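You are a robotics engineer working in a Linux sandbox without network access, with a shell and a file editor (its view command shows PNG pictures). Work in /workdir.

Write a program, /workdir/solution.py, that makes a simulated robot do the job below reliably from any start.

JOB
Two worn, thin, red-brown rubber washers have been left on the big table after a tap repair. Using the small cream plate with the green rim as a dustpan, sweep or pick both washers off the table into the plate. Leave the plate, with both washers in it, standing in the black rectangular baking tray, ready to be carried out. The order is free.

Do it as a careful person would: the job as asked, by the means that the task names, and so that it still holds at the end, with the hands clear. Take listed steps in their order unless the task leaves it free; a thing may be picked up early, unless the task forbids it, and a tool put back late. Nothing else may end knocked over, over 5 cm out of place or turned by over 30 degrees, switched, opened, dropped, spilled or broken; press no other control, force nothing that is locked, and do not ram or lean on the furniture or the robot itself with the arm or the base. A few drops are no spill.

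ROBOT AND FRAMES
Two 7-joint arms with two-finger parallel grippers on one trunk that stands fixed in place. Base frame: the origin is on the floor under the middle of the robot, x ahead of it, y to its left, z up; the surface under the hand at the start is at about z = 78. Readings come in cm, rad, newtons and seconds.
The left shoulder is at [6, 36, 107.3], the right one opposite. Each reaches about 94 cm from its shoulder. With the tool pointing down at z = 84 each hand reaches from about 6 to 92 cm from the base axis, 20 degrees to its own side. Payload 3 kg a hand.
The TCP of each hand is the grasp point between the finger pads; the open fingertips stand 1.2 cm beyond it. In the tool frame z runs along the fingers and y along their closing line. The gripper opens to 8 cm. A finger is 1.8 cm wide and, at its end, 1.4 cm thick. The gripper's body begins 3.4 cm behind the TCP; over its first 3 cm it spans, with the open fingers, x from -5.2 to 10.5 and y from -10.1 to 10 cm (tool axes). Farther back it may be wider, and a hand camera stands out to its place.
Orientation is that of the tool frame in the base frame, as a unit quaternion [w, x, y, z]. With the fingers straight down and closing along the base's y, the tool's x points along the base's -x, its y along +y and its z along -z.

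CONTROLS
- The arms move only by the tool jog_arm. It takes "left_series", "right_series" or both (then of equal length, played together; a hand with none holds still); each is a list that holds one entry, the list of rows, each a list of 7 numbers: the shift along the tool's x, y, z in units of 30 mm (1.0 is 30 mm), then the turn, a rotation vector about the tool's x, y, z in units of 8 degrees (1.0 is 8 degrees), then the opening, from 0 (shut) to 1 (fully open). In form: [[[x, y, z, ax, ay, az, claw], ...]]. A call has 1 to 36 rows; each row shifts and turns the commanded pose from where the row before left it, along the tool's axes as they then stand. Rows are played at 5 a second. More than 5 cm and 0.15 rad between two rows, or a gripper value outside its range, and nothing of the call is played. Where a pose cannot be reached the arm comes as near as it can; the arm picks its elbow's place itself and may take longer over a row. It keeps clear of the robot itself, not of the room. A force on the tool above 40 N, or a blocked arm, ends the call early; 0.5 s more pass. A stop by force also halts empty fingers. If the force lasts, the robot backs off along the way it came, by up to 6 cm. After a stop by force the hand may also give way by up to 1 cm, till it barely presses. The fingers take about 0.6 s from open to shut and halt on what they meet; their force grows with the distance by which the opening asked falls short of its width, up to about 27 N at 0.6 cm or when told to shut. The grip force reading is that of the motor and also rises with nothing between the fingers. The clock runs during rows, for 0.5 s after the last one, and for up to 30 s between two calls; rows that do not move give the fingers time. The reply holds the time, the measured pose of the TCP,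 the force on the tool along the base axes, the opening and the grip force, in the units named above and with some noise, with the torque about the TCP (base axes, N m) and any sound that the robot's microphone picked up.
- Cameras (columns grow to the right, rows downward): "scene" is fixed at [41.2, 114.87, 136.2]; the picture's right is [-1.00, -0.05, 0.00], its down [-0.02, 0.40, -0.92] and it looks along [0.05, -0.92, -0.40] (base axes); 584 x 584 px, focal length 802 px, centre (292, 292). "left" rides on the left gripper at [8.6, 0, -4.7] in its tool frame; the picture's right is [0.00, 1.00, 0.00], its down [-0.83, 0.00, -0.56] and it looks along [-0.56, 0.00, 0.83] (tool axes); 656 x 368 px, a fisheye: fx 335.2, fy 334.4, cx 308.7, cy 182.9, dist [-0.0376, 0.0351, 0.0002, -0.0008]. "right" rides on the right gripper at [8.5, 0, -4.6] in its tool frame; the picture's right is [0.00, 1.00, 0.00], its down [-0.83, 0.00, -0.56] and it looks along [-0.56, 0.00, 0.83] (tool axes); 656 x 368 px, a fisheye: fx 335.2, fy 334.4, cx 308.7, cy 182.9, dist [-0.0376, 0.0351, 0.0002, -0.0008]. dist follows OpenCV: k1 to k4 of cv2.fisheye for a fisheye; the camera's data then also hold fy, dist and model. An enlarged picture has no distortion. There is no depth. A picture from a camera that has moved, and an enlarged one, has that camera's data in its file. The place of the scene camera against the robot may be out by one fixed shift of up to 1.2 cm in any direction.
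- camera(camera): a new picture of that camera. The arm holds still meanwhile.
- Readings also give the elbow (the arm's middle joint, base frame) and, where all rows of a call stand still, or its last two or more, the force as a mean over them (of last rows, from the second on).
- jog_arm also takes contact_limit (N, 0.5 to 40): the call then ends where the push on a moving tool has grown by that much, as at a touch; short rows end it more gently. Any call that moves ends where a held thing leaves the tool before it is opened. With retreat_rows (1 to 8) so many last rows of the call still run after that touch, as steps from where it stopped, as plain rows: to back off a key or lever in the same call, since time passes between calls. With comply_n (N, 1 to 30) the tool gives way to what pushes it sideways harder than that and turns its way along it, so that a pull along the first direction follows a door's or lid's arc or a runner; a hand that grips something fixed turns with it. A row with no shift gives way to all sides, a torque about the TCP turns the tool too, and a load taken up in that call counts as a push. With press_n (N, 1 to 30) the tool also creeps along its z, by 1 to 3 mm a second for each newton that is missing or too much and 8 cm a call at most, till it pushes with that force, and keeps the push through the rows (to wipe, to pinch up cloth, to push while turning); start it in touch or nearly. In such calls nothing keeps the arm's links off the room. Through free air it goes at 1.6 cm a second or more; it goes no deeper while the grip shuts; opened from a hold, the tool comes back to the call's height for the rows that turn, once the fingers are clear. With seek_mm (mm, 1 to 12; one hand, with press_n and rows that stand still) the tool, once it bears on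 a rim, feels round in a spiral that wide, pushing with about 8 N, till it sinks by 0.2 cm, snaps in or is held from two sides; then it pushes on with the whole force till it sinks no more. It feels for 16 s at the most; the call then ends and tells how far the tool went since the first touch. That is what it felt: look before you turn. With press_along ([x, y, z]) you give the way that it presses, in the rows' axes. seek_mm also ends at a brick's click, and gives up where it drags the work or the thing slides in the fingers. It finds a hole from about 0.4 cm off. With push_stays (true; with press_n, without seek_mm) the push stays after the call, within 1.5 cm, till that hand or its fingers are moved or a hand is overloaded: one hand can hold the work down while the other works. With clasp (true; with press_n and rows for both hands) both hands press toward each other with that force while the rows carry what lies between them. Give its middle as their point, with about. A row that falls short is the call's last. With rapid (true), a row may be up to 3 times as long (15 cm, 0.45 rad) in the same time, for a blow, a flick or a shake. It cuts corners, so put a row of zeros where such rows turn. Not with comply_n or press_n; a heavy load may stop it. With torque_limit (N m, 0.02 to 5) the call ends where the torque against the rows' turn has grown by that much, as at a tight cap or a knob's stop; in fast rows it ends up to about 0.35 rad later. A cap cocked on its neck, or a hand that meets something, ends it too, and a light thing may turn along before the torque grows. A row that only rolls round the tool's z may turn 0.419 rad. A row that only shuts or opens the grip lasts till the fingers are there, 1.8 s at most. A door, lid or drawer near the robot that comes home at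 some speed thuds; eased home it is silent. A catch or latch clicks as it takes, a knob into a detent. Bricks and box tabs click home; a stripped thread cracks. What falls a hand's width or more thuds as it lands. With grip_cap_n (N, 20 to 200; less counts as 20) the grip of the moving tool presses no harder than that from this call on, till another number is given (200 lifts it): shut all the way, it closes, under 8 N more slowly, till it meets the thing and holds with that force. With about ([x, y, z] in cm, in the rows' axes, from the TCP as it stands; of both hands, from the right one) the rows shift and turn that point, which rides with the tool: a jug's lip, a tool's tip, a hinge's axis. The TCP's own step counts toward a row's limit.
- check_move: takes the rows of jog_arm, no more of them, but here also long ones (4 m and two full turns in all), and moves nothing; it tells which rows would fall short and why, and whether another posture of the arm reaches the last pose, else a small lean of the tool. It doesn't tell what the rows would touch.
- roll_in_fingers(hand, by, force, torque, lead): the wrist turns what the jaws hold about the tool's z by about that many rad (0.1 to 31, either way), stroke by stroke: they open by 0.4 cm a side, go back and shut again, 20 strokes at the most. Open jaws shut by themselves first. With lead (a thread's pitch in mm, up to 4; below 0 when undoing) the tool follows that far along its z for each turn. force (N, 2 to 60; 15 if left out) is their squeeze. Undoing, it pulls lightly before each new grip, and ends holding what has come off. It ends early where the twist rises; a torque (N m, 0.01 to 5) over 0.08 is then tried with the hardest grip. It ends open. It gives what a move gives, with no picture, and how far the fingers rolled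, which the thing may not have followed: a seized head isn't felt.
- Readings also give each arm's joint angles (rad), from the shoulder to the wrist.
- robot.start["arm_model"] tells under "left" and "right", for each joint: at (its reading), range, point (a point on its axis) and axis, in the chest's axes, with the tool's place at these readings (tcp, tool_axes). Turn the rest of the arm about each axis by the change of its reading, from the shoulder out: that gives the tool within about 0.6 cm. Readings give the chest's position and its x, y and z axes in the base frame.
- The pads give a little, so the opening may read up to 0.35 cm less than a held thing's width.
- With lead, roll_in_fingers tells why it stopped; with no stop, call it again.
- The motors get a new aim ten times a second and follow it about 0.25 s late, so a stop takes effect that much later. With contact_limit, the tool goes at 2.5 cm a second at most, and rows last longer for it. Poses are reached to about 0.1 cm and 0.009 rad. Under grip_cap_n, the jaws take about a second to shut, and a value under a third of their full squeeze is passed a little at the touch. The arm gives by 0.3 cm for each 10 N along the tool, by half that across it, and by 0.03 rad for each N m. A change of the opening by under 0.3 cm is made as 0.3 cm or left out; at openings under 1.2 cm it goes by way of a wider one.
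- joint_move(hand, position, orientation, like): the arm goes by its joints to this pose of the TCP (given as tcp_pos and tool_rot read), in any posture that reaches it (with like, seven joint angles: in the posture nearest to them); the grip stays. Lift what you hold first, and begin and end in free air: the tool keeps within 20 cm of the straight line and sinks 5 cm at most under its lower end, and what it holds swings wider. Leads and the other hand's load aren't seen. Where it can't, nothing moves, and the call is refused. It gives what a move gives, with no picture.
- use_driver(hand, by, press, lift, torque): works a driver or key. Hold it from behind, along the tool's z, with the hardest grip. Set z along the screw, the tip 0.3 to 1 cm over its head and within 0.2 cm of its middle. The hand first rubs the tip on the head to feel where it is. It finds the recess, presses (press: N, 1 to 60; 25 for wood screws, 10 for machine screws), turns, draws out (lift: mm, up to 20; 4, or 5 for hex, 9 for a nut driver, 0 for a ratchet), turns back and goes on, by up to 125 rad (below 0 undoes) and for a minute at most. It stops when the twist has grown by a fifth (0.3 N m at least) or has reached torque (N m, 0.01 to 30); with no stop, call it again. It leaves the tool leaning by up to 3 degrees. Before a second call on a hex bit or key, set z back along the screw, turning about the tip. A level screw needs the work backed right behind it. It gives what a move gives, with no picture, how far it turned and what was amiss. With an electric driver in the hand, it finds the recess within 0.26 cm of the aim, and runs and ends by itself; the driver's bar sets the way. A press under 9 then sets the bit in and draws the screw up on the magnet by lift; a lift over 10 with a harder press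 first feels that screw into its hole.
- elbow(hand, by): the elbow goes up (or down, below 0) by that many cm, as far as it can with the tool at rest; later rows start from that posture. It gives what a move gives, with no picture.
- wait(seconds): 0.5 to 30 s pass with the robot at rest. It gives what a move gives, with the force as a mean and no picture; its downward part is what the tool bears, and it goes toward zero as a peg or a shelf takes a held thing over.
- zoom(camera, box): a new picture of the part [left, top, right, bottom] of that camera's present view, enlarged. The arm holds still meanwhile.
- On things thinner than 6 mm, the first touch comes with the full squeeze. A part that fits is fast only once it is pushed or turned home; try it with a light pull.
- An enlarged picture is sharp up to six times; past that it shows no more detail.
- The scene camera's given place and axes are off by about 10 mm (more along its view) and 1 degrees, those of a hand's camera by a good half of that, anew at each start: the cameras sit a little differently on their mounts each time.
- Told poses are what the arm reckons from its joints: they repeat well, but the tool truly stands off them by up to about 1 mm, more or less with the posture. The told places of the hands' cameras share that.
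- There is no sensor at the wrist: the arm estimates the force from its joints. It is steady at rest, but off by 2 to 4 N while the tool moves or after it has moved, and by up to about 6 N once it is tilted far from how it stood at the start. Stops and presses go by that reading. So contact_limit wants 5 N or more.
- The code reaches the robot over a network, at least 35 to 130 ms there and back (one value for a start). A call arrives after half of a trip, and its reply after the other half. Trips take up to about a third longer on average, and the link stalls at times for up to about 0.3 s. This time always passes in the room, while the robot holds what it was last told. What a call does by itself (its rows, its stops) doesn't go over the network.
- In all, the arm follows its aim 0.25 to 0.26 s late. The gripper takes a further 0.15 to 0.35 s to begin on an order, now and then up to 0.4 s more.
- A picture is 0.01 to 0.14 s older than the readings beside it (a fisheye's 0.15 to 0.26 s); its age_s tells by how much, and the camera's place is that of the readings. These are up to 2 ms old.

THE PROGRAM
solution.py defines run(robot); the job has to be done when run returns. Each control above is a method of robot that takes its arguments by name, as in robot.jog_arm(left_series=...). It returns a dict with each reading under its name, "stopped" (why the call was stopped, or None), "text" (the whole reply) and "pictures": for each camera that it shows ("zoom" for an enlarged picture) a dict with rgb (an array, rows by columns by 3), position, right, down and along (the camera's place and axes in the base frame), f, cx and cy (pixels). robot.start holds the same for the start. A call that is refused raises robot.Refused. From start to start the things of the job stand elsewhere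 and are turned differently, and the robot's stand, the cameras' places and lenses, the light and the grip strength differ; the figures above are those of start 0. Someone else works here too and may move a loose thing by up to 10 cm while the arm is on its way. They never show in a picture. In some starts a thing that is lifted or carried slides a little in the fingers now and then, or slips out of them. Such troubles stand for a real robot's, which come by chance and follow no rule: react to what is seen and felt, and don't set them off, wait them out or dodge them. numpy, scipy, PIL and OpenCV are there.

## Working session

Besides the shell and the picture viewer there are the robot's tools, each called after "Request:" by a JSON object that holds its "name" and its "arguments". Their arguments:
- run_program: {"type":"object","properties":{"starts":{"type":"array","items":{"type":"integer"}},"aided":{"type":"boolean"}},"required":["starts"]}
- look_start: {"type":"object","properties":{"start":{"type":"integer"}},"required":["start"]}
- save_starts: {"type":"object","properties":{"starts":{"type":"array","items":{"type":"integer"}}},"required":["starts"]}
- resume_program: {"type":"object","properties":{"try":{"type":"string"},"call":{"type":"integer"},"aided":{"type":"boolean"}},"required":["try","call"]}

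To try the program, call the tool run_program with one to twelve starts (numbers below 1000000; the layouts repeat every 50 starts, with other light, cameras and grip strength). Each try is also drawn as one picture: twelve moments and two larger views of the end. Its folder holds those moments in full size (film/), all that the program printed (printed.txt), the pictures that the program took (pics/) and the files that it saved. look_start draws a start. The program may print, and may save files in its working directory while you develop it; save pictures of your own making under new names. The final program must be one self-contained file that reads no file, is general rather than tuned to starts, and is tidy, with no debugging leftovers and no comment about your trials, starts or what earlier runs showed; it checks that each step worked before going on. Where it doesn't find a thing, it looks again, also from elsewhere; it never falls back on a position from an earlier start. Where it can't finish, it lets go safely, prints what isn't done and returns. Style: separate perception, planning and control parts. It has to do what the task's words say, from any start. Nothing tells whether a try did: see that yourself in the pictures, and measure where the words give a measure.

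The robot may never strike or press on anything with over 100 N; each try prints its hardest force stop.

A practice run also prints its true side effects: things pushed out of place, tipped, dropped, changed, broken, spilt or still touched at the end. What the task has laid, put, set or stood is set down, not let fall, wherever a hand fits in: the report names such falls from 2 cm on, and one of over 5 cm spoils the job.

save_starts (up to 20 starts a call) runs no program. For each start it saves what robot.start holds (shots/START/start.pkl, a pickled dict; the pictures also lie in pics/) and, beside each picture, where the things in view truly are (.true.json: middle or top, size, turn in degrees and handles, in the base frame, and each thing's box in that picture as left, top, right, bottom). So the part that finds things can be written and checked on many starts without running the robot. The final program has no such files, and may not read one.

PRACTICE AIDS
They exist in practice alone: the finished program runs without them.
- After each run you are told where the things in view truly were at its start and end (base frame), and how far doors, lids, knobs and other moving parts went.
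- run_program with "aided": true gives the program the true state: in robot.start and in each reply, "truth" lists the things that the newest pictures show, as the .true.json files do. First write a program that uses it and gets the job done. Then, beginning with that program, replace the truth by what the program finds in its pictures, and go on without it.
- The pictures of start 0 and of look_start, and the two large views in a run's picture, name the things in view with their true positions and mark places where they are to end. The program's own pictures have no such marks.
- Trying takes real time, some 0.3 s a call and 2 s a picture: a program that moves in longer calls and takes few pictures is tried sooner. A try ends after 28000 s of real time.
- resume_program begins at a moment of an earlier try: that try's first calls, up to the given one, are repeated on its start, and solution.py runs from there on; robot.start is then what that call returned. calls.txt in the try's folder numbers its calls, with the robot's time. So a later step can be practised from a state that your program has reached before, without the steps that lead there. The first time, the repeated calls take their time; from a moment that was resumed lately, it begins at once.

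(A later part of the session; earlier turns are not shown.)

```bash
cd /workdir; ls; cat build.sh; wc -l src/*; cat src/a_head.py
```

```text
build.sh
dev
log.txt
pics
runs
shots
solution.py
src
src_015
start0
cd /workdir; cat src/a_head.py src/b_perception.py src/c_plan.py src/d_control.py src/e_job.py > solution.py
[ "$1" = dev ] && cat dev/wrap.py >> solution.py
python -c "import solution" 2>&1 | tail -3; rm -f log.txt
  237 src/a_head.py
  337 src/b_perception.py
  309 src/c_plan.py
  121 src/d_control.py
  337 src/e_job.py
 1341 total
"""Pick both tap washers into the small plate and stand the plate in the baking tray.

The left hand does the work and looks with its own camera. It lays the washers in the
plate one by one. As it is too wide to pinch the plate level, it then hooks the plate's
lip, rolls the plate up a little on its foot, carries it low and rolls it down in the
tray. Before each part it looks how things stand, so a part that goes amiss is redone.

Lengths are in cm and angles in degrees, in the base frame.
"""
from contextlib import suppress
from dataclasses import dataclass, field, replace
from itertools import product

import cv2
import numpy as np
from scipy.ndimage import gaussian_filter1d
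from scipy.optimize import least_squares
from scipy.spatial.transform import Rotation

# The things. Heights count from a thing's underside.
TABLE_Z = 78.0
PLATE_RADIUS, PLATE_HEIGHT = 9.5, 2.4
PLATE_FOOT_RADIUS, PLATE_FLOOR = 5.2, 0.5
WELL_RADIUS, RIM_SLOPE = 6.3, 15.0
LIP_HEIGHT = 2.0                        # of the lip's underside
BAND_RADIUS, BAND_HEIGHT = 9.3, 2.2     # the green band on the lip
PLATE_PROFILE = ((0.0, PLATE_FLOOR), (4.7, PLATE_FLOOR), (5.5, 1.0), (6.5, 1.6), (8.0, 2.0), (PLATE_RADIUS, PLATE_HEIGHT))
TRAY_HALF = np.array([17.0, 13.0])
TRAY_HEIGHT, TRAY_FLOOR, TRAY_WALL = 2.5, 0.4, 0.5
TRAY_FLARE = 0.2                        # how far the walls lean out for each cm of height
WASHER_RADIUS, WASHER_HEIGHT, WASHER_COUNT = 1.2, 0.3, 2
LOW_HEIGHT, TALL_HEIGHT = 2.7, 55.0     # allowed for other things on the table

# The robot.
SHOULDER = np.array([6.0, 36.0, 107.3])
ARM_LENGTH = 71.9                       # from the shoulder to the wrist, stretched
WRIST_BEHIND, WRIST_BESIDE = 20.7, 8.8  # the wrist against the TCP and the tool's axis
FINGERTIP, FINGER_WIDTH, FINGER_THICKNESS, FULL_OPENING = 1.25, 1.8, 1.4, 8.0
TOOL_DOWN = np.diag([-1.0, 1.0, -1.0])
WORK_MIDDLE, WORK_HALF = np.array([55.0, 20.0]), np.array([50.0, 75.0])
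UP = np.array([0.0, 0.0, 1.0])


class Setback(Exception):
    """A step did not work out; the job may be taken up again after a new look."""


# --------------------------------------------------------------------------- geometry

def sin(angle):
    return np.sin(np.radians(angle))


def cos(angle):
    return np.cos(np.radians(angle))


def wrap(angle):
    return (angle + 180.0) % 360.0 - 180.0


def heading(angle):
    """Level unit vector(s) at this angle from the base's x."""
    return np.stack([cos(angle), sin(angle)], axis=-1)


def bearing(xy):
    """The direction in which the left shoulder sees this point."""
    dx, dy = np.asarray(xy)[:2] - SHOULDER[:2]
    return float(np.degrees(np.arctan2(dy, dx)))


def at_height(xy, z):
    xy = np.asarray(xy, float)
    return np.concatenate([xy, np.broadcast_to(np.asarray(z, float)[..., None], xy.shape[:-1] + (1,))], axis=-1)


def distance(a, b):
    return float(np.linalg.norm(np.asarray(a)[:2] - np.asarray(b)[:2]))


def finger_boxes(opening):
    """One finger as boxes (lowest and highest corner) in the tool frame; the other is its mirror image."""
    half = opening / 2
    return np.array([[[-0.9, half, -0.8], [0.9, half + FINGER_THICKNESS, FINGERTIP]],
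                     [[-1.0, half, -1.6], [1.0, half + 2.0, -0.8]],
                     [[-1.1, half, -3.4], [1.1, half + 2.7, -1.6]]])


@dataclass(frozen=True)
class Pose:
    """A pose of the TCP. With all angles zero the fingers point down and the camera faces ahead."""
    pos: np.ndarray
    yaw: float = 0.0    # where the camera faces; never wrapped, so it keeps track of the wrist's wind-up
    tilt: float = 0.0   # the fingers swing to the camera's left
    lean: float = 0.0   # the fingers swing the way the camera faces

    @property
    def axes(self):
        return Rotation.from_euler("ZXY", [self.yaw, self.tilt, -self.lean], degrees=True).as_matrix() @ TOOL_DOWN

    @staticmethod
    def from_reading(pos, quaternion, near_yaw):
        axes = Rotation.from_quat(np.roll(quaternion, -1)).as_matrix()
        yaw, tilt, pitch = Rotation.from_matrix(axes @ TOOL_DOWN).as_euler("ZXY", degrees=True)
        return Pose(np.array(pos, float), near_yaw + wrap(yaw - near_yaw), tilt, -pitch)

    def shifted(self, by):
        return replace(self, pos=self.pos + by)

    def with_z(self, z):
        return replace(self, pos=at_height(self.pos[:2], z))

    def blend(self, other, share):
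        return Pose(*(a + share * (b - a) for a, b in zip(vars(self).values(), vars(other).values())))

    def span(self, other):
        """Shift and turn on the way to the other pose."""
        turn = np.linalg.norm([other.yaw - self.yaw, other.tilt - self.tilt, other.lean - self.lean])
        return float(np.linalg.norm(other.pos - self.pos)), float(turn)


@dataclass(frozen=True, eq=False)
class Plate:
    xy: np.ndarray
    base: float     # height of the middle of its foot
    slope: tuple = (0.0, 0.0)   # the level part of its axis, which points downhill

    @property
    def axes(self):
        return Rotation.from_rotvec([-self.slope[1], self.slope[0], 0.0]).as_matrix()

    @property
    def band_centre(self):
        return at_height(self.xy, self.base) + BAND_HEIGHT * self.axes[:, 2]

    def band(self, angles, radius=BAND_RADIUS):
        """Points of the band in these directions from its middle."""
        return self.band_centre + radius * heading(angles) @ self.axes.T[:2]

    @property
    def is_level(self):
        return np.linalg.norm(self.slope) < sin(1.8)

    def surface(self, xy):
        """Height of the plate's upper face at this place."""
        offset = xy - self.xy
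        return self.base + np.interp(np.linalg.norm(offset), *zip(*PLATE_PROFILE)) - offset @ self.slope


@dataclass(frozen=True, eq=False)
class Washer:
    xy: np.ndarray
    base: float


@dataclass(frozen=True)
class Tray:
    xy: np.ndarray
    yaw: float      # of the long side

    @property
    def axes(self):
        return np.array([heading(self.yaw), heading(self.yaw + 90.0)])

    def room_around(self, xy):
        """Distance from points to the nearest wall's inner face; negative outside."""
        local = (np.asarray(xy) - self.xy) @ self.axes.T
        spare = TRAY_HALF - TRAY_WALL - np.abs(local)
        return np.maximum(spare.min(axis=-1), 0.0) - np.linalg.norm(np.minimum(spare, 0.0), axis=-1)

    def outline(self, spacing=0.5, spare_corner=0.0):
        """Points along the outer walls and their outward normals."""
        points, normals = [], []
        for axis in (0, 1):
            half = TRAY_HALF[1 - axis] - spare_corner
            run = np.linspace(-half, half, int(2 * half / spacing) + 1)[:, None] * self.axes[1 - axis]
            for normal in (self.axes[axis], -self.axes[axis]):
                points.append(self.xy + TRAY_HALF[axis] * normal + run)
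                normals.append(np.broadcast_to(normal, run.shape))
        return np.vstack(points), np.vstack(normals)


@dataclass(frozen=True)
class Surroundings:
    table: np.ndarray   # corners of the cloth's outline
    low: np.ndarray     # points on low things that are not part of the job
    tall: np.ndarray    # points on tall ones

    def room_around(self, xy):
        """Distance from a point to the table's edge; negative outside."""
        return cv2.pointPolygonTest(np.float32(self.table), (float(xy[0]), float(xy[1])), True)


@dataclass
class Scene:
    """Where the things were last seen."""
    plate: Plate = None
    tray: Tray = None
    washers: list = field(default_factory=list)
    surroundings: Surroundings = None
    missed_hooks: list = field(default_factory=list)    # directions from which the plate's lip was missed

    def is_in_plate(self, washer):
        return distance(washer.xy, self.plate.xy) < WELL_RADIUS

    def is_on_plate(self, washer):
        return distance(washer.xy, self.plate.xy) < PLATE_RADIUS and washer.base > self.plate.base + PLATE_FLOOR / 2

    @property
    def loose_washers(self):
        return [washer for washer in self.washers if not self.is_in_plate(washer)]

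    @property
    def washers_missing(self):
        return WASHER_COUNT - sum(map(self.is_in_plate, self.washers))

    @property
    def plate_in_tray(self):
        return self.tray.room_around(self.plate.xy) > PLATE_RADIUS + 0.5

    @property
    def plate_is_perched(self):
        """Whether the plate leans on something or lies across the tray's wall."""
        outside = self.tray.room_around(self.plate.xy) < -PLATE_RADIUS
        return not (self.plate.is_level and (outside or self.plate_in_tray))

    def shortfalls(self):
        """What is not done yet, in words."""
        if self.plate is None or self.tray is None:
            return ["the plate and the tray are not both found, so no washer is picked up"]
        wanting = {f"{self.washers_missing} of the {WASHER_COUNT} washers not in the plate": self.washers_missing > 0,
                   "the plate does not stand in the tray": self.plate_is_perched or not self.plate_in_tray}
        return [words for words, is_so in wanting.items() if is_so]

    def ground_at(self, xy):
        return TABLE_Z + TRAY_FLOOR * (self.tray is not None and self.tray.room_around(xy) > 0.0)
```

```bash
cd /workdir; cat src/b_perception.py
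```

```text
# ------------------------------------------------------------------------- perception

@dataclass(frozen=True)
class Camera:
    """A fisheye camera; the columns of `axes` are the picture's right, its down and the view."""
    pos: np.ndarray
    axes: np.ndarray
    focal: np.ndarray
    centre: np.ndarray
    dist: np.ndarray

    @staticmethod
    def of(picture):
        axes = Rotation.from_matrix(np.column_stack([picture[key] for key in ("right", "down", "along")])).as_matrix()
        return Camera(np.asarray(picture["position"], float), axes, np.array([picture["f"], picture["fy"]]),
                      np.array([picture["cx"], picture["cy"]]), np.asarray(picture["dist"], float))

    def remounted(self, mount):
        """The camera after a small shift and turn (six numbers) along its own axes."""
        turn = Rotation.from_rotvec(mount[3:], degrees=True).as_matrix()
        return replace(self, pos=self.pos + self.axes @ mount[:3], axes=self.axes @ turn)

    def _bent(self, angle):
        return angle * np.polyval(np.append(self.dist[::-1], 1.0), angle ** 2)

    def pixels(self, points):
        local = (points - self.pos) @ self.axes
        aside = np.linalg.norm(local[..., :2], axis=-1, keepdims=True) + 1e-9
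        angle = np.minimum(np.arctan2(aside, local[..., 2:]), 1.5)
        return self.centre + self.focal * self._bent(angle) * local[..., :2] / aside

    def on_plane(self, pixels, point, normal):
        """Where the pixels' rays meet the plane through this point."""
        flat = (pixels - self.centre) / self.focal
        bent = np.linalg.norm(flat, axis=-1, keepdims=True) + 1e-9
        angle = bent
        for _ in range(8):
            angle = angle * bent / self._bent(angle)
        rays = np.concatenate([np.sin(angle) * flat / bent, np.cos(angle)], axis=-1) @ self.axes.T
        return self.pos + rays * ((point - self.pos) @ normal / (rays @ normal))[..., None]


@dataclass(frozen=True)
class Shades:
    """Logarithmic brightness and hues, all relative to the tablecloth; NaN where nothing is seen."""
    light: np.ndarray
    red: np.ndarray       # against green
    yellow: np.ndarray    # against blue

    @property
    def seen(self):
        return np.isfinite(self.light)

    @property
    def green(self):
        return np.minimum(-self.red, self.yellow - self.red / 2)

    @property
    def neutral(self):
        return np.hypot(self.red, self.yellow) < 0.25

    @property
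    def cloth(self):
        return self.neutral & (self.light > -0.65)

    @property
    def black(self):
        return (np.abs(self.red) < 0.3) & (self.light < -0.65)

    @property
    def rubber(self):
        return (self.red > 0.35) & (self.yellow < 1.6 * self.red)


def log_shades(rgb):
    red, green, blue = np.moveaxis(np.log(rgb.astype(np.float32) + 6.0), -1, 0)
    return np.dstack([(red + green + blue) / 3, red - green, (red + green) / 2 - blue])


def cloth_shade(picture):
    """The usual shade of the pale parts of a picture that shows much of the table."""
    shades = log_shades(picture["rgb"]).reshape(-1, 3)
    pale = shades[np.hypot(shades[:, 1], shades[:, 2]) < 0.35]
    return np.median(pale[pale[:, 0] > np.percentile(pale[:, 0], 90) - 0.7], axis=0)


class View:
    """A picture of the hand's camera, with the fingers and the lens's dark corners left out."""

    def __init__(self, picture, pose, opening, mount, cloth):
        self.told = Camera.of(picture)
        self.camera = self.told.remounted(mount)
        self.image = log_shades(picture["rgb"]) - cloth
        pixels = np.dstack(np.indices(self.image.shape[:2])[::-1])
        self.image[np.linalg.norm((pixels - self.told.centre) / self.told.focal, axis=-1) > 1.02] = np.nan
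        for low, high in finger_boxes(opening):
            corners = np.array(list(product(*zip(low - 0.5, high + 0.5))))
            for finger in (corners, corners * (1, -1, 1)):
                self.leave_out(pose.pos + finger @ pose.axes.T)

    def leave_out(self, points):
        """Blanks the part of the picture that the body between these points covers."""
        hidden = np.zeros(self.image.shape[:2], np.uint8)
        cv2.fillConvexPoly(hidden, cv2.convexHull(np.int32(self.camera.pixels(points))), 1)
        self.image[hidden > 0] = np.nan

    def sample(self, points):
        """The shades at a two-dimensional array of points in the room."""
        where = self.camera.pixels(points).astype(np.float32)
        values = cv2.remap(self.image, where, None, cv2.INTER_LINEAR, borderValue=(np.nan,) * 3)
        return Shades(*np.moveaxis(values, -1, 0))


def grid(centre, half, cell):
    """Level points, `cell` apart, in a square or oblong round the centre."""
    steps = [cell * np.arange(-count, count + 1) for count in np.int32(np.ceil(np.broadcast_to(half, 2) / cell))]
    return centre + np.stack(np.meshgrid(*steps, indexing="ij"), axis=-1)


def mean_under(stencil, values):
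    """For each cell, the mean of the values under a stencil centred on it; NaN counts as zero."""
    weights = np.float32(stencil / stencil.sum())
    return cv2.filter2D(np.nan_to_num(np.float32(values)), -1, weights, borderType=cv2.BORDER_CONSTANT)


def ring(inner, outer, cell):
    radius = np.linalg.norm(grid(0.0, outer, cell), axis=-1)
    return (radius >= inner) & (radius <= outer)


def best_cell(score):
    return np.unravel_index(np.argmax(score), score.shape)


def green_ridge(shades, axis, cell):
    """How much greener each sample is than its neighbours to both sides along this axis."""
    green = gaussian_filter1d(np.maximum(shades.green, -0.08), 0.08 / cell, axis)
    aside = round(0.45 / cell)
    return green - np.maximum(np.roll(green, aside, axis), np.roll(green, -aside, axis))


def band_pixels(view, plate, reach=0.8):
    """Pixels of the green band within reach of where this plate would have it.

    Also gives the share of the band's visible part on which it is found.
    """
    cell = 0.025
    offsets = np.arange(-reach - 0.5, reach + 0.5, cell)
    points = plate.band(np.arange(0.0, 360.0, 3.0), BAND_RADIUS + offsets[:, None, None])
    shades = view.sample(points)
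    ridge = np.nan_to_num(green_ridge(shades, 0, cell)) * (np.abs(offsets) <= reach)[:, None]
    visible = shades.seen[np.abs(offsets) < 0.8].all(axis=0)
    found = visible & (ridge.max(axis=0) > 0.02)
    return view.camera.pixels(points[ridge.argmax(axis=0)[found], found]), found.sum() / max(visible.sum(), 1)


def band_misfit(camera, pixels, plate):
    centre = plate.band_centre
    return np.linalg.norm(camera.on_plane(pixels, centre, plate.axes[:, 2]) - centre, axis=-1) - BAND_RADIUS


def fit_plate(view, guess, level=True):
    """The plate near the guess, if its band is seen and is round. Finding its slope wants all of it in view."""
    def plate_of(values):
        return Plate(values[:2], values[2], (0.0, 0.0) if level else tuple(values[3:]))

    values = np.array([*guess.xy, guess.base, *guess.slope][:3 if level else 5])
    for reach in (1.6, 0.6) if level else (2.2, 1.6, 1.2, 0.6):
        pixels, share = band_pixels(view, plate_of(values), reach)
        if len(pixels) < (32 if level else 60):
            return None
        fit = least_squares(lambda v: band_misfit(view.camera, pixels, plate_of(v)), values, loss="cauchy", f_scale=0.15)
        values = fit.x
    is_round = share * np.mean(np.abs(fit.fun) < 0.15) > 0.6
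    return plate_of(values) if is_round and abs(values[2] - guess.base) < 3.5 else None


def find_plate(view, level=True):
    """The plate, anywhere in view."""
    cell = 0.2
    xy = grid(WORK_MIDDLE, WORK_HALF, cell)
    shades = view.sample(at_height(xy, TABLE_Z + BAND_HEIGHT))
    ridge = np.clip(np.fmax(green_ridge(shades, 0, cell), green_ridge(shades, 1, cell)), 0.0, 0.06)
    score = mean_under(ring(BAND_RADIUS - 0.5, BAND_RADIUS + 0.5, cell), ridge) * mean_under(ring(0.0, 8.5, cell), shades.cloth)
    return fit_plate(view, Plate(xy[best_cell(score)], TABLE_Z), level)


def fit_mount(views, plates):
    """The camera's shift and turn on its mount that makes these views of one plate agree.

    Gives the mount, the plate and the typical misfit that is left.
    """
    bands = [band_pixels(view, plate)[0] for view, plate in zip(views, plates)]

    def misfit(values):
        mount, plate = values[:6], Plate(values[6:8], values[8])
        errors = [band_misfit(view.told.remounted(mount), pixels, plate) for view, pixels in zip(views, bands)]
        return np.concatenate(errors + [0.15 * mount, [plate.base - TABLE_Z]])

    start = np.concatenate([np.zeros(6), plates[-1].xy, [TABLE_Z]])
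    fit = least_squares(misfit, least_squares(misfit, start).x, loss="soft_l1", f_scale=0.05)
    return fit.x[:6], Plate(fit.x[6:8], fit.x[8]), float(np.percentile(np.abs(fit.fun), 75))


def droop(view, held_plate, grip):
    """By how many degrees the held plate's far edge hangs lower than it should; infinite if that edge is not seen."""
    downhill = np.degrees(np.arctan2(held_plate.slope[1], held_plate.slope[0]))
    far_edge = held_plate.band(downhill + np.arange(-40.0, 41.0, 2.0))
    angles = np.arange(-8.0, 20.0, 0.1)
    turns = Rotation.from_rotvec(np.outer(angles, at_height(heading(downhill + 90.0), 0.0)), degrees=True).as_matrix()
    shades = view.sample(grip + (far_edge - grip) @ turns.transpose(0, 2, 1))
    # The band is greener and darker than the plate's face just inside it.
    bandlike = gaussian_filter1d(shades.green - 0.2 * shades.light, 2.0, axis=0)
    contrast = np.median(np.nan_to_num(bandlike[:-10] - bandlike[10:]), axis=1)
    return angles[contrast.argmax()] if contrast.max() > 0.07 else np.inf


def find_washers(view, base, centre=WORK_MIDDLE, half=WORK_HALF):
    """Red-brown discs of a washer's size that lie at this height on plain ground."""
    cell = 0.12
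    xy = grid(centre, np.add(half, 2.5), cell)
    shades = view.sample(at_height(xy, base + WASHER_HEIGHT))
    rubber = shades.rubber
    around = ring(WASHER_RADIUS + 0.45, WASHER_RADIUS + 1.0, cell)
    plain = np.maximum(mean_under(around, shades.cloth) + 0.6 * mean_under(around, shades.black), mean_under(around, shades.black))
    score = mean_under(ring(0.6, WASHER_RADIUS - 0.15, cell), rubber) * plain
    washers = []
    while score.max() > 0.75:
        spot = peak = xy[best_cell(score)]
        for _ in range(2):
            spot = xy[rubber & (np.linalg.norm(xy - spot, axis=-1) < WASHER_RADIUS + 0.35)].mean(axis=0)
        washers.append(Washer(spot, base))
        score[np.linalg.norm(xy - peak, axis=-1) < 1.8] = 0.0
    return washers


def settled(view, washer, scene):
    """The washer, moved along the line of sight onto what it lies on."""
    sight = at_height(washer.xy, washer.base + WASHER_HEIGHT) - view.camera.pos

    def lying_at(base):
        return Washer(view.camera.pos[:2] + sight[:2] * (base + WASHER_HEIGHT - view.camera.pos[2]) / sight[2], base)

    on_plate = washer
    for _ in range(6):
        on_plate = lying_at((on_plate.base + scene.plate.surface(on_plate.xy)) / 2)
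    return on_plate if distance(on_plate.xy, scene.plate.xy) < PLATE_RADIUS else lying_at(scene.ground_at(washer.xy))


def fit_tray(view, guess):
    """The tray near the guess, from the places where its black walls end against the cloth.

    Also gives the share of its outline that is seen to fit.
    """
    tray, cell = guess, 0.1
    for reach in (3.5, 2.2):
        edge, normal = tray.outline(spacing=1.0, spare_corner=2.0)
        # A wall that faces the camera ends at its foot, the others at their top.
        facing = np.sum((view.camera.pos[:2] - edge) * normal, axis=1) > TRAY_FLARE * (view.camera.pos[2] - TABLE_Z)
        offsets = np.arange(-reach, reach, cell)
        points = edge + (offsets[:, None] - facing * TRAY_FLARE * TRAY_HEIGHT)[..., None] * normal
        shades = view.sample(at_height(points, TABLE_Z + ~facing * TRAY_HEIGHT))
        span = np.arange(-8, 9)[:, None]
        step = mean_under(span < 0, shades.black) + mean_under(span > 0, shades.cloth)
        found = step.max(axis=0) > 1.8
        walls, sides = (edge + offsets[step.argmax(axis=0), None] * normal)[found], normal[found] @ tray.axes.T
        if np.abs(sides).sum(axis=0).min() < 8:
            return guess, 0.0

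        def misfit(values):
            local = (walls - values[:2]) @ Tray(values[:2], values[2]).axes.T
            return np.sum(local * sides, axis=1) - np.abs(sides) @ TRAY_HALF
        fit = least_squares(misfit, [*tray.xy, tray.yaw], loss="cauchy", f_scale=0.3)
        tray = Tray(fit.x[:2], fit.x[2])
    return tray, np.sum(np.abs(fit.fun) < 0.7) / len(edge)


def guess_tray(view):
    """The likeliest place of a black oblong of the tray's size with cloth around it, if there is one."""
    cell = 1.0
    xy = grid(WORK_MIDDLE, WORK_HALF + TRAY_HALF[0], cell)
    shades = view.sample(at_height(xy, TABLE_Z + TRAY_HEIGHT / 2))
    offsets = grid(0.0, np.linalg.norm(TRAY_HALF) + 4.0, cell)
    best, guess = 0.25, None
    for yaw in range(0, 180, 6):
        room = Tray(np.zeros(2), yaw).room_around(offsets)
        inside, around = (room > 0.0) & (room < 3.0), (room < -1.0) & (room > -3.5)
        score = mean_under(inside, shades.black) * mean_under(around, shades.cloth)
        if score.max() > best:
            best, guess = score.max(), Tray(xy[best_cell(score)], yaw)
    return guess


def tray_mismatch(view, tray, held_plate):
    """The area near the camera, past the held plate, on which the view contradicts this place of the tray."""
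    outline = held_plate.band(np.arange(0.0, 360.0, 5.0), PLATE_RADIUS + 0.8)
    view.leave_out(np.vstack([outline + 0.6 * held_plate.axes[:, 2], outline - 0.8 * held_plate.axes[:, 2]]))
    cell, foot = 0.5, view.camera.pos[:2]
    xy = grid(foot, 45.0, cell)
    shades = view.sample(at_height(xy, TABLE_Z))
    at_wall_height = xy + (foot - xy) * TRAY_HEIGHT / (view.camera.pos[2] - TABLE_Z)
    room = np.maximum(tray.room_around(xy), tray.room_around(at_wall_height))
    bare = (room > 0.8) & shades.neutral & (shades.light > -0.35)
    covered = (room < -2.0) & (room > -9.0) & shades.black & (shades.light < -1.0) & (np.linalg.norm(xy - foot, axis=-1) < 32.0)
    return np.sum(bare | covered) * cell ** 2


def find_surroundings(views, tray, plate):
    """The table's outline and the other things on it. Small or black ones count as low, the rest as tall."""
    cell = 0.4
    xy = grid(WORK_MIDDLE, WORK_HALF, cell)
    maps = [view.sample(at_height(xy, TABLE_Z + LOW_HEIGHT / 2)) for view in views]

    def outlines(mask, narrowest):
        mask = cv2.morphologyEx(np.uint8(mask), cv2.MORPH_OPEN, np.uint8(ring(0.0, narrowest / 2, cell)))
        return cv2.findContours(mask, cv2.RETR_EXTERNAL, cv2.CHAIN_APPROX_NONE)[0]

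    def points(outline):
        return xy[tuple(outline[:, 0, ::-1].T)]

    cloths = [max(found, key=cv2.contourArea) for shades in maps if (found := outlines(shades.cloth & (shades.red < 0.08), 4.0))]
    under_tray = outlines(tray.room_around(xy) > 0.0, 4.0)
    hull = cv2.convexHull(np.vstack([*cloths, *under_tray]))
    table = cv2.fillConvexPoly(np.zeros(xy.shape[:2], np.uint8), hull, 1)
    inland = cv2.erode(table, np.uint8(ring(0.0, 3.0, cell))) > 0
    unknown = (tray.room_around(xy) < -2.5) & (np.linalg.norm(xy - plate.xy, axis=-1) > PLATE_RADIUS + 2.5)
    low, tall = [np.empty((0, 3))], [np.empty((0, 3))]
    for shades in maps:
        other = unknown & shades.seen & ~shades.cloth & ~shades.rubber
        for outline in outlines(other & inland, 1.2):
            low += [at_height(points(outline)[::2], TABLE_Z + z) for z in (LOW_HEIGHT / 2, LOW_HEIGHT)]
        for outline in outlines(other & ~shades.neutral & ~shades.black, 6.0):
            if inland[tuple(outline[:, 0, ::-1].T)].any():
                tall += [at_height(points(outline)[::5], TABLE_Z + z) for z in np.arange(4.0, TALL_HEIGHT, 5.0)]
    return Surroundings(points(hull), np.vstack(low), np.vstack(tall))
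```

```bash
cd /workdir; cat src/c_plan.py
```

```text
# --------------------------------------------------------------------------- planning

LOOK_HEIGHT, CARRY_HEIGHT = 3.2, 3.5
HOOK_TILT, HOOK_OPENING = 4.5, 6.5
ROLL_UP = ((3.0, 7.0), (6.0, 11.0), (10.0, 19.0), (15.0, 27.0), (20.0, 33.0))   # the plate's roll, the hand's tilt
WASHER_OPENING, RELEASE_OPENING = 4.2, 2.8
TOO_COSTLY = 300.0      # a plan of this cost touches something or is out of reach
BODY_BOXES = np.array([[[-5.2, 0.0, -10.0], [3.2, 10.2, -3.4]],
                       [[0.0, 0.0, -10.0], [10.5, 2.2, -3.4]],
                       [[-9.0, 0.0, -28.0], [9.0, 9.0, -10.0]]])


def hand_gap(pose, opening, points):
    """Least distance from the points to the hand, taken as a few boxes in the tool frame."""
    boxes = np.concatenate([finger_boxes(opening), BODY_BOXES])
    local = (points - pose.pos) @ pose.axes
    local[:, 1] = np.abs(local[:, 1])
    outside = np.maximum(np.maximum(boxes[:, None, 0] - local, local - boxes[:, None, 1]), 0.0)
    return float(np.linalg.norm(outside, axis=-1).min(initial=np.inf))


def level_gap(xy, points):
    return float(np.linalg.norm(points[:, :2] - xy, axis=1).min(initial=np.inf))


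def circle(xy, radius, z, spacing=0.5):
    angles = np.linspace(0.0, 360.0, int(2 * np.pi * radius / spacing) + 1, endpoint=False)
    return at_height(xy + radius * heading(angles), z)


def low_points(scene, xy, leave_out=()):
    """Points near this place on the low things that the hand could run into."""
    edge, normal = scene.tray.outline()
    points = [scene.surroundings.low] + [at_height(edge - inset * normal, TABLE_Z + TRAY_HEIGHT) for inset in (0.0, TRAY_WALL)]
    points += [circle(washer.xy, WASHER_RADIUS, washer.base + WASHER_HEIGHT) for washer in scene.washers if washer not in leave_out]
    if scene.plate not in leave_out:
        points += [circle(scene.plate.xy, radius, scene.plate.base + z) for radius, z in PLATE_PROFILE[2:]]
    points = np.vstack(points)
    return points[np.linalg.norm(points[:, :2] - xy, axis=1) < 25.0]


def crowding(gap, enough):
    """Cost of a clearance: nothing from `enough` on, steep towards a touch."""
    return 400.0 * max(0.0, 1.0 - gap / enough) ** 2


def tall_crowding(scene, pose):
    return crowding(hand_gap(pose, FULL_OPENING, scene.surroundings.tall), 8.0)


def stretch(pose):
    """Least distance from the shoulder to the wrist with the hand in this pose."""
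    x, y, z = (SHOULDER - pose.pos) @ pose.axes
    return np.hypot(np.hypot(x, y) - WRIST_BESIDE, z + WRIST_BEHIND)


def strain(pose):
    """Cost of a wound-up or straightened wrist and of a cramped or stretched arm."""
    reach, ahead = stretch(pose), bearing(pose.pos)
    outward = np.degrees(np.arcsin(pose.axes[:2, 2] @ heading(ahead)))
    straightened = max(0.0, outward - np.interp(distance(pose.pos, SHOULDER), (55.0, 70.0, 78.0), (11.0, 22.0, 33.0)))
    return (((pose.yaw - ahead + 30.0) / 35.0) ** 2 + (straightened / 3.0) ** 2 + (max(0.0, 34.0 - reach) / 4.0) ** 2
            + max(0.0, reach - ARM_LENGTH + 6.0) ** 2 + 3.0 * crowding(ARM_LENGTH - reach, 1.5))


def view_pose(xy, height, turn=0.0):
    """A pose whose camera has this point of the table in the middle of its picture; it leans where the arm is too short."""
    yaw = bearing(xy) + turn
    for lean in (0.0, 8.0, 16.0, 24.0):
        behind = (height + 4.7) * np.tan(np.radians(29.0 + lean)) - 8.6
        pose = Pose(at_height(xy - behind * heading(yaw), TABLE_Z + height), yaw, lean=lean)
        if stretch(pose) < ARM_LENGTH - 3.0:
            break
    return pose


@dataclass(frozen=True)
class LipHold:
    """A way to hold the plate: one finger in its well, the other's pad hooked under its lip."""
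    plate: Plate
    yaw: float
    side: int       # +1: the hand is on the camera's right of the plate

    @property
    def outward(self):
        return heading(self.yaw - 90.0 * self.side)

    def _pose(self, radius, height, tilt):
        return Pose(at_height(self.plate.xy + radius * self.outward, self.plate.base + height), self.yaw, self.side * tilt)

    def _beside(self, pad, opening, tilt, lift):
        """The pose and opening with the outer pad this far from the plate's middle and its tip this high."""
        height = lift + FINGERTIP * cos(tilt) + (opening / 2 + FINGER_THICKNESS) * sin(tilt)
        return self._pose(pad - opening / 2 * cos(tilt) + (height - LIP_HEIGHT) * sin(tilt), height, tilt), opening

    def _rolled(self, roll, tilt):
        """The fingers are shut on the plate, which stands on the far edge of its foot."""
        along = PLATE_FOOT_RADIUS + np.interp(roll + tilt, (11.0, 17.5, 29.0, 52.0), (7.2, 7.0, 6.7, 6.55))
        above = np.interp(roll + tilt, (11.0, 29.0, 43.0), (1.43, 1.36, 1.25))
        return self._pose(along * cos(roll) - above * sin(roll) - PLATE_FOOT_RADIUS, along * sin(roll) + above * cos(roll), tilt)

    def on_ground(self, base):
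        return replace(self, plate=replace(self.plate, base=base))

    def straddle(self):
        """The outer fingertip stands on the ground beside the lip."""
        return self._beside(10.2, HOOK_OPENING, HOOK_TILT, 0.0)[0]

    def slide_in(self):
        """The outer fingertip, pressed on the ground, brings the top of its pad under the lip."""
        return [self._beside(pad, HOOK_OPENING, HOOK_TILT, -0.15)[0] for pad in (10.2, 8.7)]

    def close_in(self):
        """Poses, each with its opening, that ease the lip up and bring the inner finger to the well's wall."""
        return [self._beside(8.7, HOOK_OPENING, HOOK_TILT, 0.25), self._beside(8.2, 5.4, HOOK_TILT, 0.25),
                self._beside(8.2, 4.1, HOOK_TILT, 0.25), self._beside(8.2, 2.9, 6.0, 0.35)]

    def roll_up(self):
        return [self._rolled(*stage) for stage in ROLL_UP]

    def aloft(self):
        return self.on_ground(TABLE_Z + CARRY_HEIGHT).roll_up()[-1]

    def plate_aloft(self):
        roll = ROLL_UP[-1][0]
        xy = self.plate.xy - PLATE_FOOT_RADIUS * (1.0 - cos(roll)) * self.outward
        return Plate(xy, TABLE_Z + CARRY_HEIGHT + PLATE_FOOT_RADIUS * sin(roll), tuple(-np.radians(roll) * self.outward))

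    def taken_along(self, pose, scene):
        """The hold that lets the plate straight down from this pose of the hand."""
        turned = replace(self, yaw=pose.yaw)
        xy = self.plate.xy + (pose.pos - turned.aloft().pos)[:2]
        return replace(turned, plate=Plate(xy, scene.ground_at(xy)))

    def roll_down(self):
        return self.roll_up()[:2:-1]

    def unhook(self):
        """Poses, each with its opening, that let the lip down and take the pad out from under it."""
        return [(self._rolled(10.0, 19.0), 1.5), (self._rolled(7.0, 13.0), 2.1), (self._rolled(3.5, 7.5), 2.8),
                self._beside(9.0, 4.4, 5.0, 0.3), self._beside(10.2, HOOK_OPENING, 5.0, 0.3)]

    def strain(self):
        return (strain(self.straddle()) + strain(self.aloft())) / 2


@dataclass(frozen=True)
class PlateMove:
    pickup: LipHold
    landing: LipHold
    bow: float      # how far the way bends to the left

    def way(self, shares):
        """The holds at these shares of the way."""
        start, end = self.pickup, self.landing
        chord = end.plate.xy - start.plate.xy
        left = np.array([-chord[1], chord[0]]) / max(np.linalg.norm(chord), 1.0)
        return [LipHold(Plate(start.plate.xy + share * chord + self.bow * sin(180.0 * share) * left, TABLE_Z),
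                        start.yaw + share * (end.yaw - start.yaw), start.side) for share in shares]

    def outline(self):
        """The main poses of the whole move."""
        down = self.pickup.straddle()
        return [down.shifted(12.0 * UP), down, *(hold.aloft() for hold in self.way(np.linspace(0.0, 1.0, 5))),
                *self.landing.roll_down(), self.landing.straddle()]


def lip_holds(plate, sides=(1, -1)):
    return [LipHold(plate, bearing(plate.xy) + turn, side) for side in sides for turn in range(-150, 91, 10)]


def cheapest(candidates, cost, count):
    """The best candidates, each after its cost."""
    return sorted(((cost(candidate), candidate) for candidate in candidates), key=lambda pair: pair[0])[:count]


def plan_pickups(scene, side):
    points = low_points(scene, scene.plate.xy, leave_out=(scene.plate,))

    def cost(hold):
        stages = [(hold.straddle(), HOOK_OPENING), *hold.close_in(), (hold.roll_up()[-1], 0.5)]
        footing = scene.surroundings.room_around(hold.plate.xy + 11.0 * hold.outward)
        missed = sum(40.0 * max(0.0, 1.0 - distance(hold.outward, outward) / 0.5) for outward in scene.missed_hooks)
        return (hold.strain() + crowding(min(hand_gap(pose, opening, points) for pose, opening in stages), 1.2) + missed
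                + crowding(footing, 4.0) + tall_crowding(scene, hold.straddle()) + tall_crowding(scene, hold.aloft()))
    return cheapest(lip_holds(scene.plate, [side]), cost, 6)


def plan_landings(scene, side):
    tray = scene.tray
    spots = [tray.xy + np.array(offset) @ tray.axes for offset in product((-4.5, -2.0, 0.0, 2.0, 4.5), (-0.8, 0.0, 0.8))]
    washers = np.array([washer.xy for washer in scene.loose_washers]).reshape(-1, 2)

    def cost(hold):
        xy = hold.plate.xy
        room = crowding(tray.room_around(xy) - PLATE_RADIUS, 2.4) + crowding(tray.room_around(xy + 12.3 * hold.outward), 1.2)
        return hold.strain() + room + 0.5 * distance(xy, tray.xy) + crowding(level_gap(xy, washers), PLATE_RADIUS + 3.0)
    holds = [hold for xy in spots for hold in lip_holds(Plate(xy, TABLE_Z + TRAY_FLOOR), [side])]
    return cheapest(holds, cost, 6)


def way_cost(scene, move):
    """The plate keeps over the table and off tall things, and goes round low ones where it can."""
    around = scene.surroundings
    spots = [hold.plate.xy for hold in move.way(np.linspace(0.1, 0.9, 9))]
    over_low = max(0.0, PLATE_RADIUS + 1.0 - min(level_gap(xy, around.low) for xy in spots))
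    return ((move.bow / 3.0) ** 2 + over_low ** 2 + crowding(min(map(around.room_around, spots)), PLATE_RADIUS)
            + crowding(min(level_gap(xy, around.tall) for xy in spots) - PLATE_RADIUS, 6.0))


def plan_plate_moves(scene):
    """Ways to bring the plate into the tray, best first."""
    rated = []
    for side in (1, -1):
        pickups, landings = plan_pickups(scene, side), plan_landings(scene, side)
        bows = [PlateMove(pickups[0][1], landings[0][1], bow) for bow in range(-12, 13, 2)]
        bow = min(bows, key=lambda move: way_cost(scene, move)).bow
        for (first, pickup), (last, landing) in product(pickups, landings):
            move = PlateMove(pickup, landing, bow)
            passing = max(tall_crowding(scene, hold.aloft()) for hold in move.way((0.25, 0.5, 0.75, 1.0)))
            rated.append((first + last + passing + abs(landing.yaw - pickup.yaw) / 40.0, move))
    return [move for _, move in sorted(rated, key=lambda pair: pair[0])]


def plan_refuge(scene, move, share):
    """The share of the way, near this one, at which a drooping plate can be let down on free ground."""
    def is_free(hold):
        discs = ((hold.plate.xy, PLATE_RADIUS), (hold.plate.xy + 12.0 * hold.outward, 1.0))
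        return all(scene.tray.room_around(xy) < -radius - 3.0 and level_gap(xy, scene.surroundings.low) > radius + 0.5 for xy, radius in discs)

    here = move.way([share])[0]
    if scene.tray.room_around(here.plate.xy - 8.0 * here.outward) > 0.0:
        return 1.0
    shares = np.arange(share, 0.0, -0.04)
    return next((share for share, hold in zip(shares, move.way(shares)) if is_free(hold)), 0.0)


def plan_drag(scene):
    """The pose of the shut fingers in the well of a perched plate, and the shift that brings it onto flat ground."""
    plate, tray, around = scene.plate, scene.tray, scene.surroundings
    downhill = np.array(plate.slope) / max(np.linalg.norm(plate.slope), sin(3.0))
    inward = tray.room_around(plate.xy + 2.0 * downhill) > 0.0

    def spot_cost(xy):
        from_wall = (tray.room_around(xy) if inward else -tray.room_around(xy) - TRAY_WALL) - PLATE_RADIUS
        return (distance(xy, plate.xy) - 0.5 * downhill @ (xy - plate.xy) + crowding(from_wall, 2.2)
                + (not inward) * (crowding(around.room_around(xy), PLATE_RADIUS) + crowding(level_gap(xy, around.low), PLATE_RADIUS + 1.5)))
    spots = [plate.xy + far * heading(angle) for far in np.arange(1.5, 14.0) for angle in range(0, 360, 10)]
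    shift = cheapest(spots, spot_cost, 1)[0][1] - plate.xy
    ahead = np.degrees(np.arctan2(shift[1], shift[0]))
    washers = np.vstack([np.empty((0, 3))] + [circle(washer.xy, WASHER_RADIUS, 0.0) for washer in scene.washers])
    poses = [Pose(at_height(xy, plate.surface(xy) + FINGERTIP), bearing(xy) + turn) for turn in range(-110, 61, 10)
             for xy in plate.xy + 3.0 * heading(ahead + np.arange(-60, 61, 10))]

    def pose_cost(pose):
        gap = hand_gap(pose.with_z(FINGERTIP), 0.0, washers)
        return strain(pose) + strain(pose.shifted(at_height(shift, 0.0))) + crowding(gap, 0.5) - 10.0 * heading(ahead) @ (pose.pos[:2] - plate.xy)
    return cheapest(poses, pose_cost, 1)[0][1], at_height(shift + 1.2 * heading(ahead), 0.0)


def tips_at(spot, yaw, lean):
    """The pose with the fingertips flat on this point of a ground that slopes as the fingers lean."""
    pose = Pose(spot, yaw, lean=lean)
    return pose.shifted(-FINGERTIP * pose.axes[:, 2])


def reaching_poses(spot, leans):
    """Poses with the fingertips on level ground at this point. Leaning ones reach farther and stand on an edge."""
    ahead = bearing(spot)
    poses = [tips_at(spot, ahead + turn, 0.0) for turn in range(-130, 71, 10)]
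    for lean, turn in product(leans, range(-45, 46, 15)):
        onto_edge = at_height(0.3 * FINGER_WIDTH * heading(ahead + turn), FINGER_WIDTH / 2 * sin(lean))
        poses.append(tips_at(spot + onto_edge, ahead + turn, lean))
    return poses


def plan_washer_grasp(scene, washer):
    """The cost and the pose with the fingertips on the ground on both sides of the washer."""
    spot, ahead = at_height(washer.xy, washer.base), bearing(washer.xy)
    if scene.is_on_plate(washer):
        dx, dy = washer.xy - scene.plate.xy
        yaws = ahead + wrap(np.degrees(np.arctan2(dy, dx)) + np.array([0.0, 180.0]) - ahead + 30.0) - 30.0
        poses = [tips_at(spot, yaws[0], RIM_SLOPE), tips_at(spot, yaws[1], -RIM_SLOPE)]
        points = low_points(scene, washer.xy, leave_out=(washer, scene.plate))
    else:
        poses = reaching_poses(spot, leans=(12.0, 20.0))
        points = low_points(scene, washer.xy, leave_out=(washer,))

    def cost(pose):
        return strain(pose) + abs(pose.lean) + crowding(hand_gap(pose, WASHER_OPENING, points), 1.5) + tall_crowding(scene, pose)
    return cheapest(poses, cost, 1)[0]


def plan_washer_drop(scene, hold):
    """The cost and the pose that lays a held washer on a free part of the plate's floor, clear of this hold's finger."""
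    plate = scene.plate
    points = low_points(scene, plate.xy)
    wanted = plate.xy - 1.0 * hold.outward + np.outer((1.7, -1.7), heading(hold.yaw))
    spots = [*wanted, *circle(plate.xy, 2.4, 0.0, spacing=1.5)[:, :2], plate.xy]

    def cost(candidate):
        xy, pose = candidate
        gap = min(hand_gap(pose, RELEASE_OPENING, points), level_gap(xy, points) - WASHER_RADIUS)
        return strain(pose) + pose.lean + crowding(gap, 0.8) + 6.0 * level_gap(xy, wanted) ** 2
    candidates = [(xy, pose) for xy in spots for pose in reaching_poses(at_height(xy, plate.base + PLATE_FLOOR), leans=(10.0,))]
    least, (_, pose) = cheapest(candidates, cost, 1)[0]
    return least, pose
```

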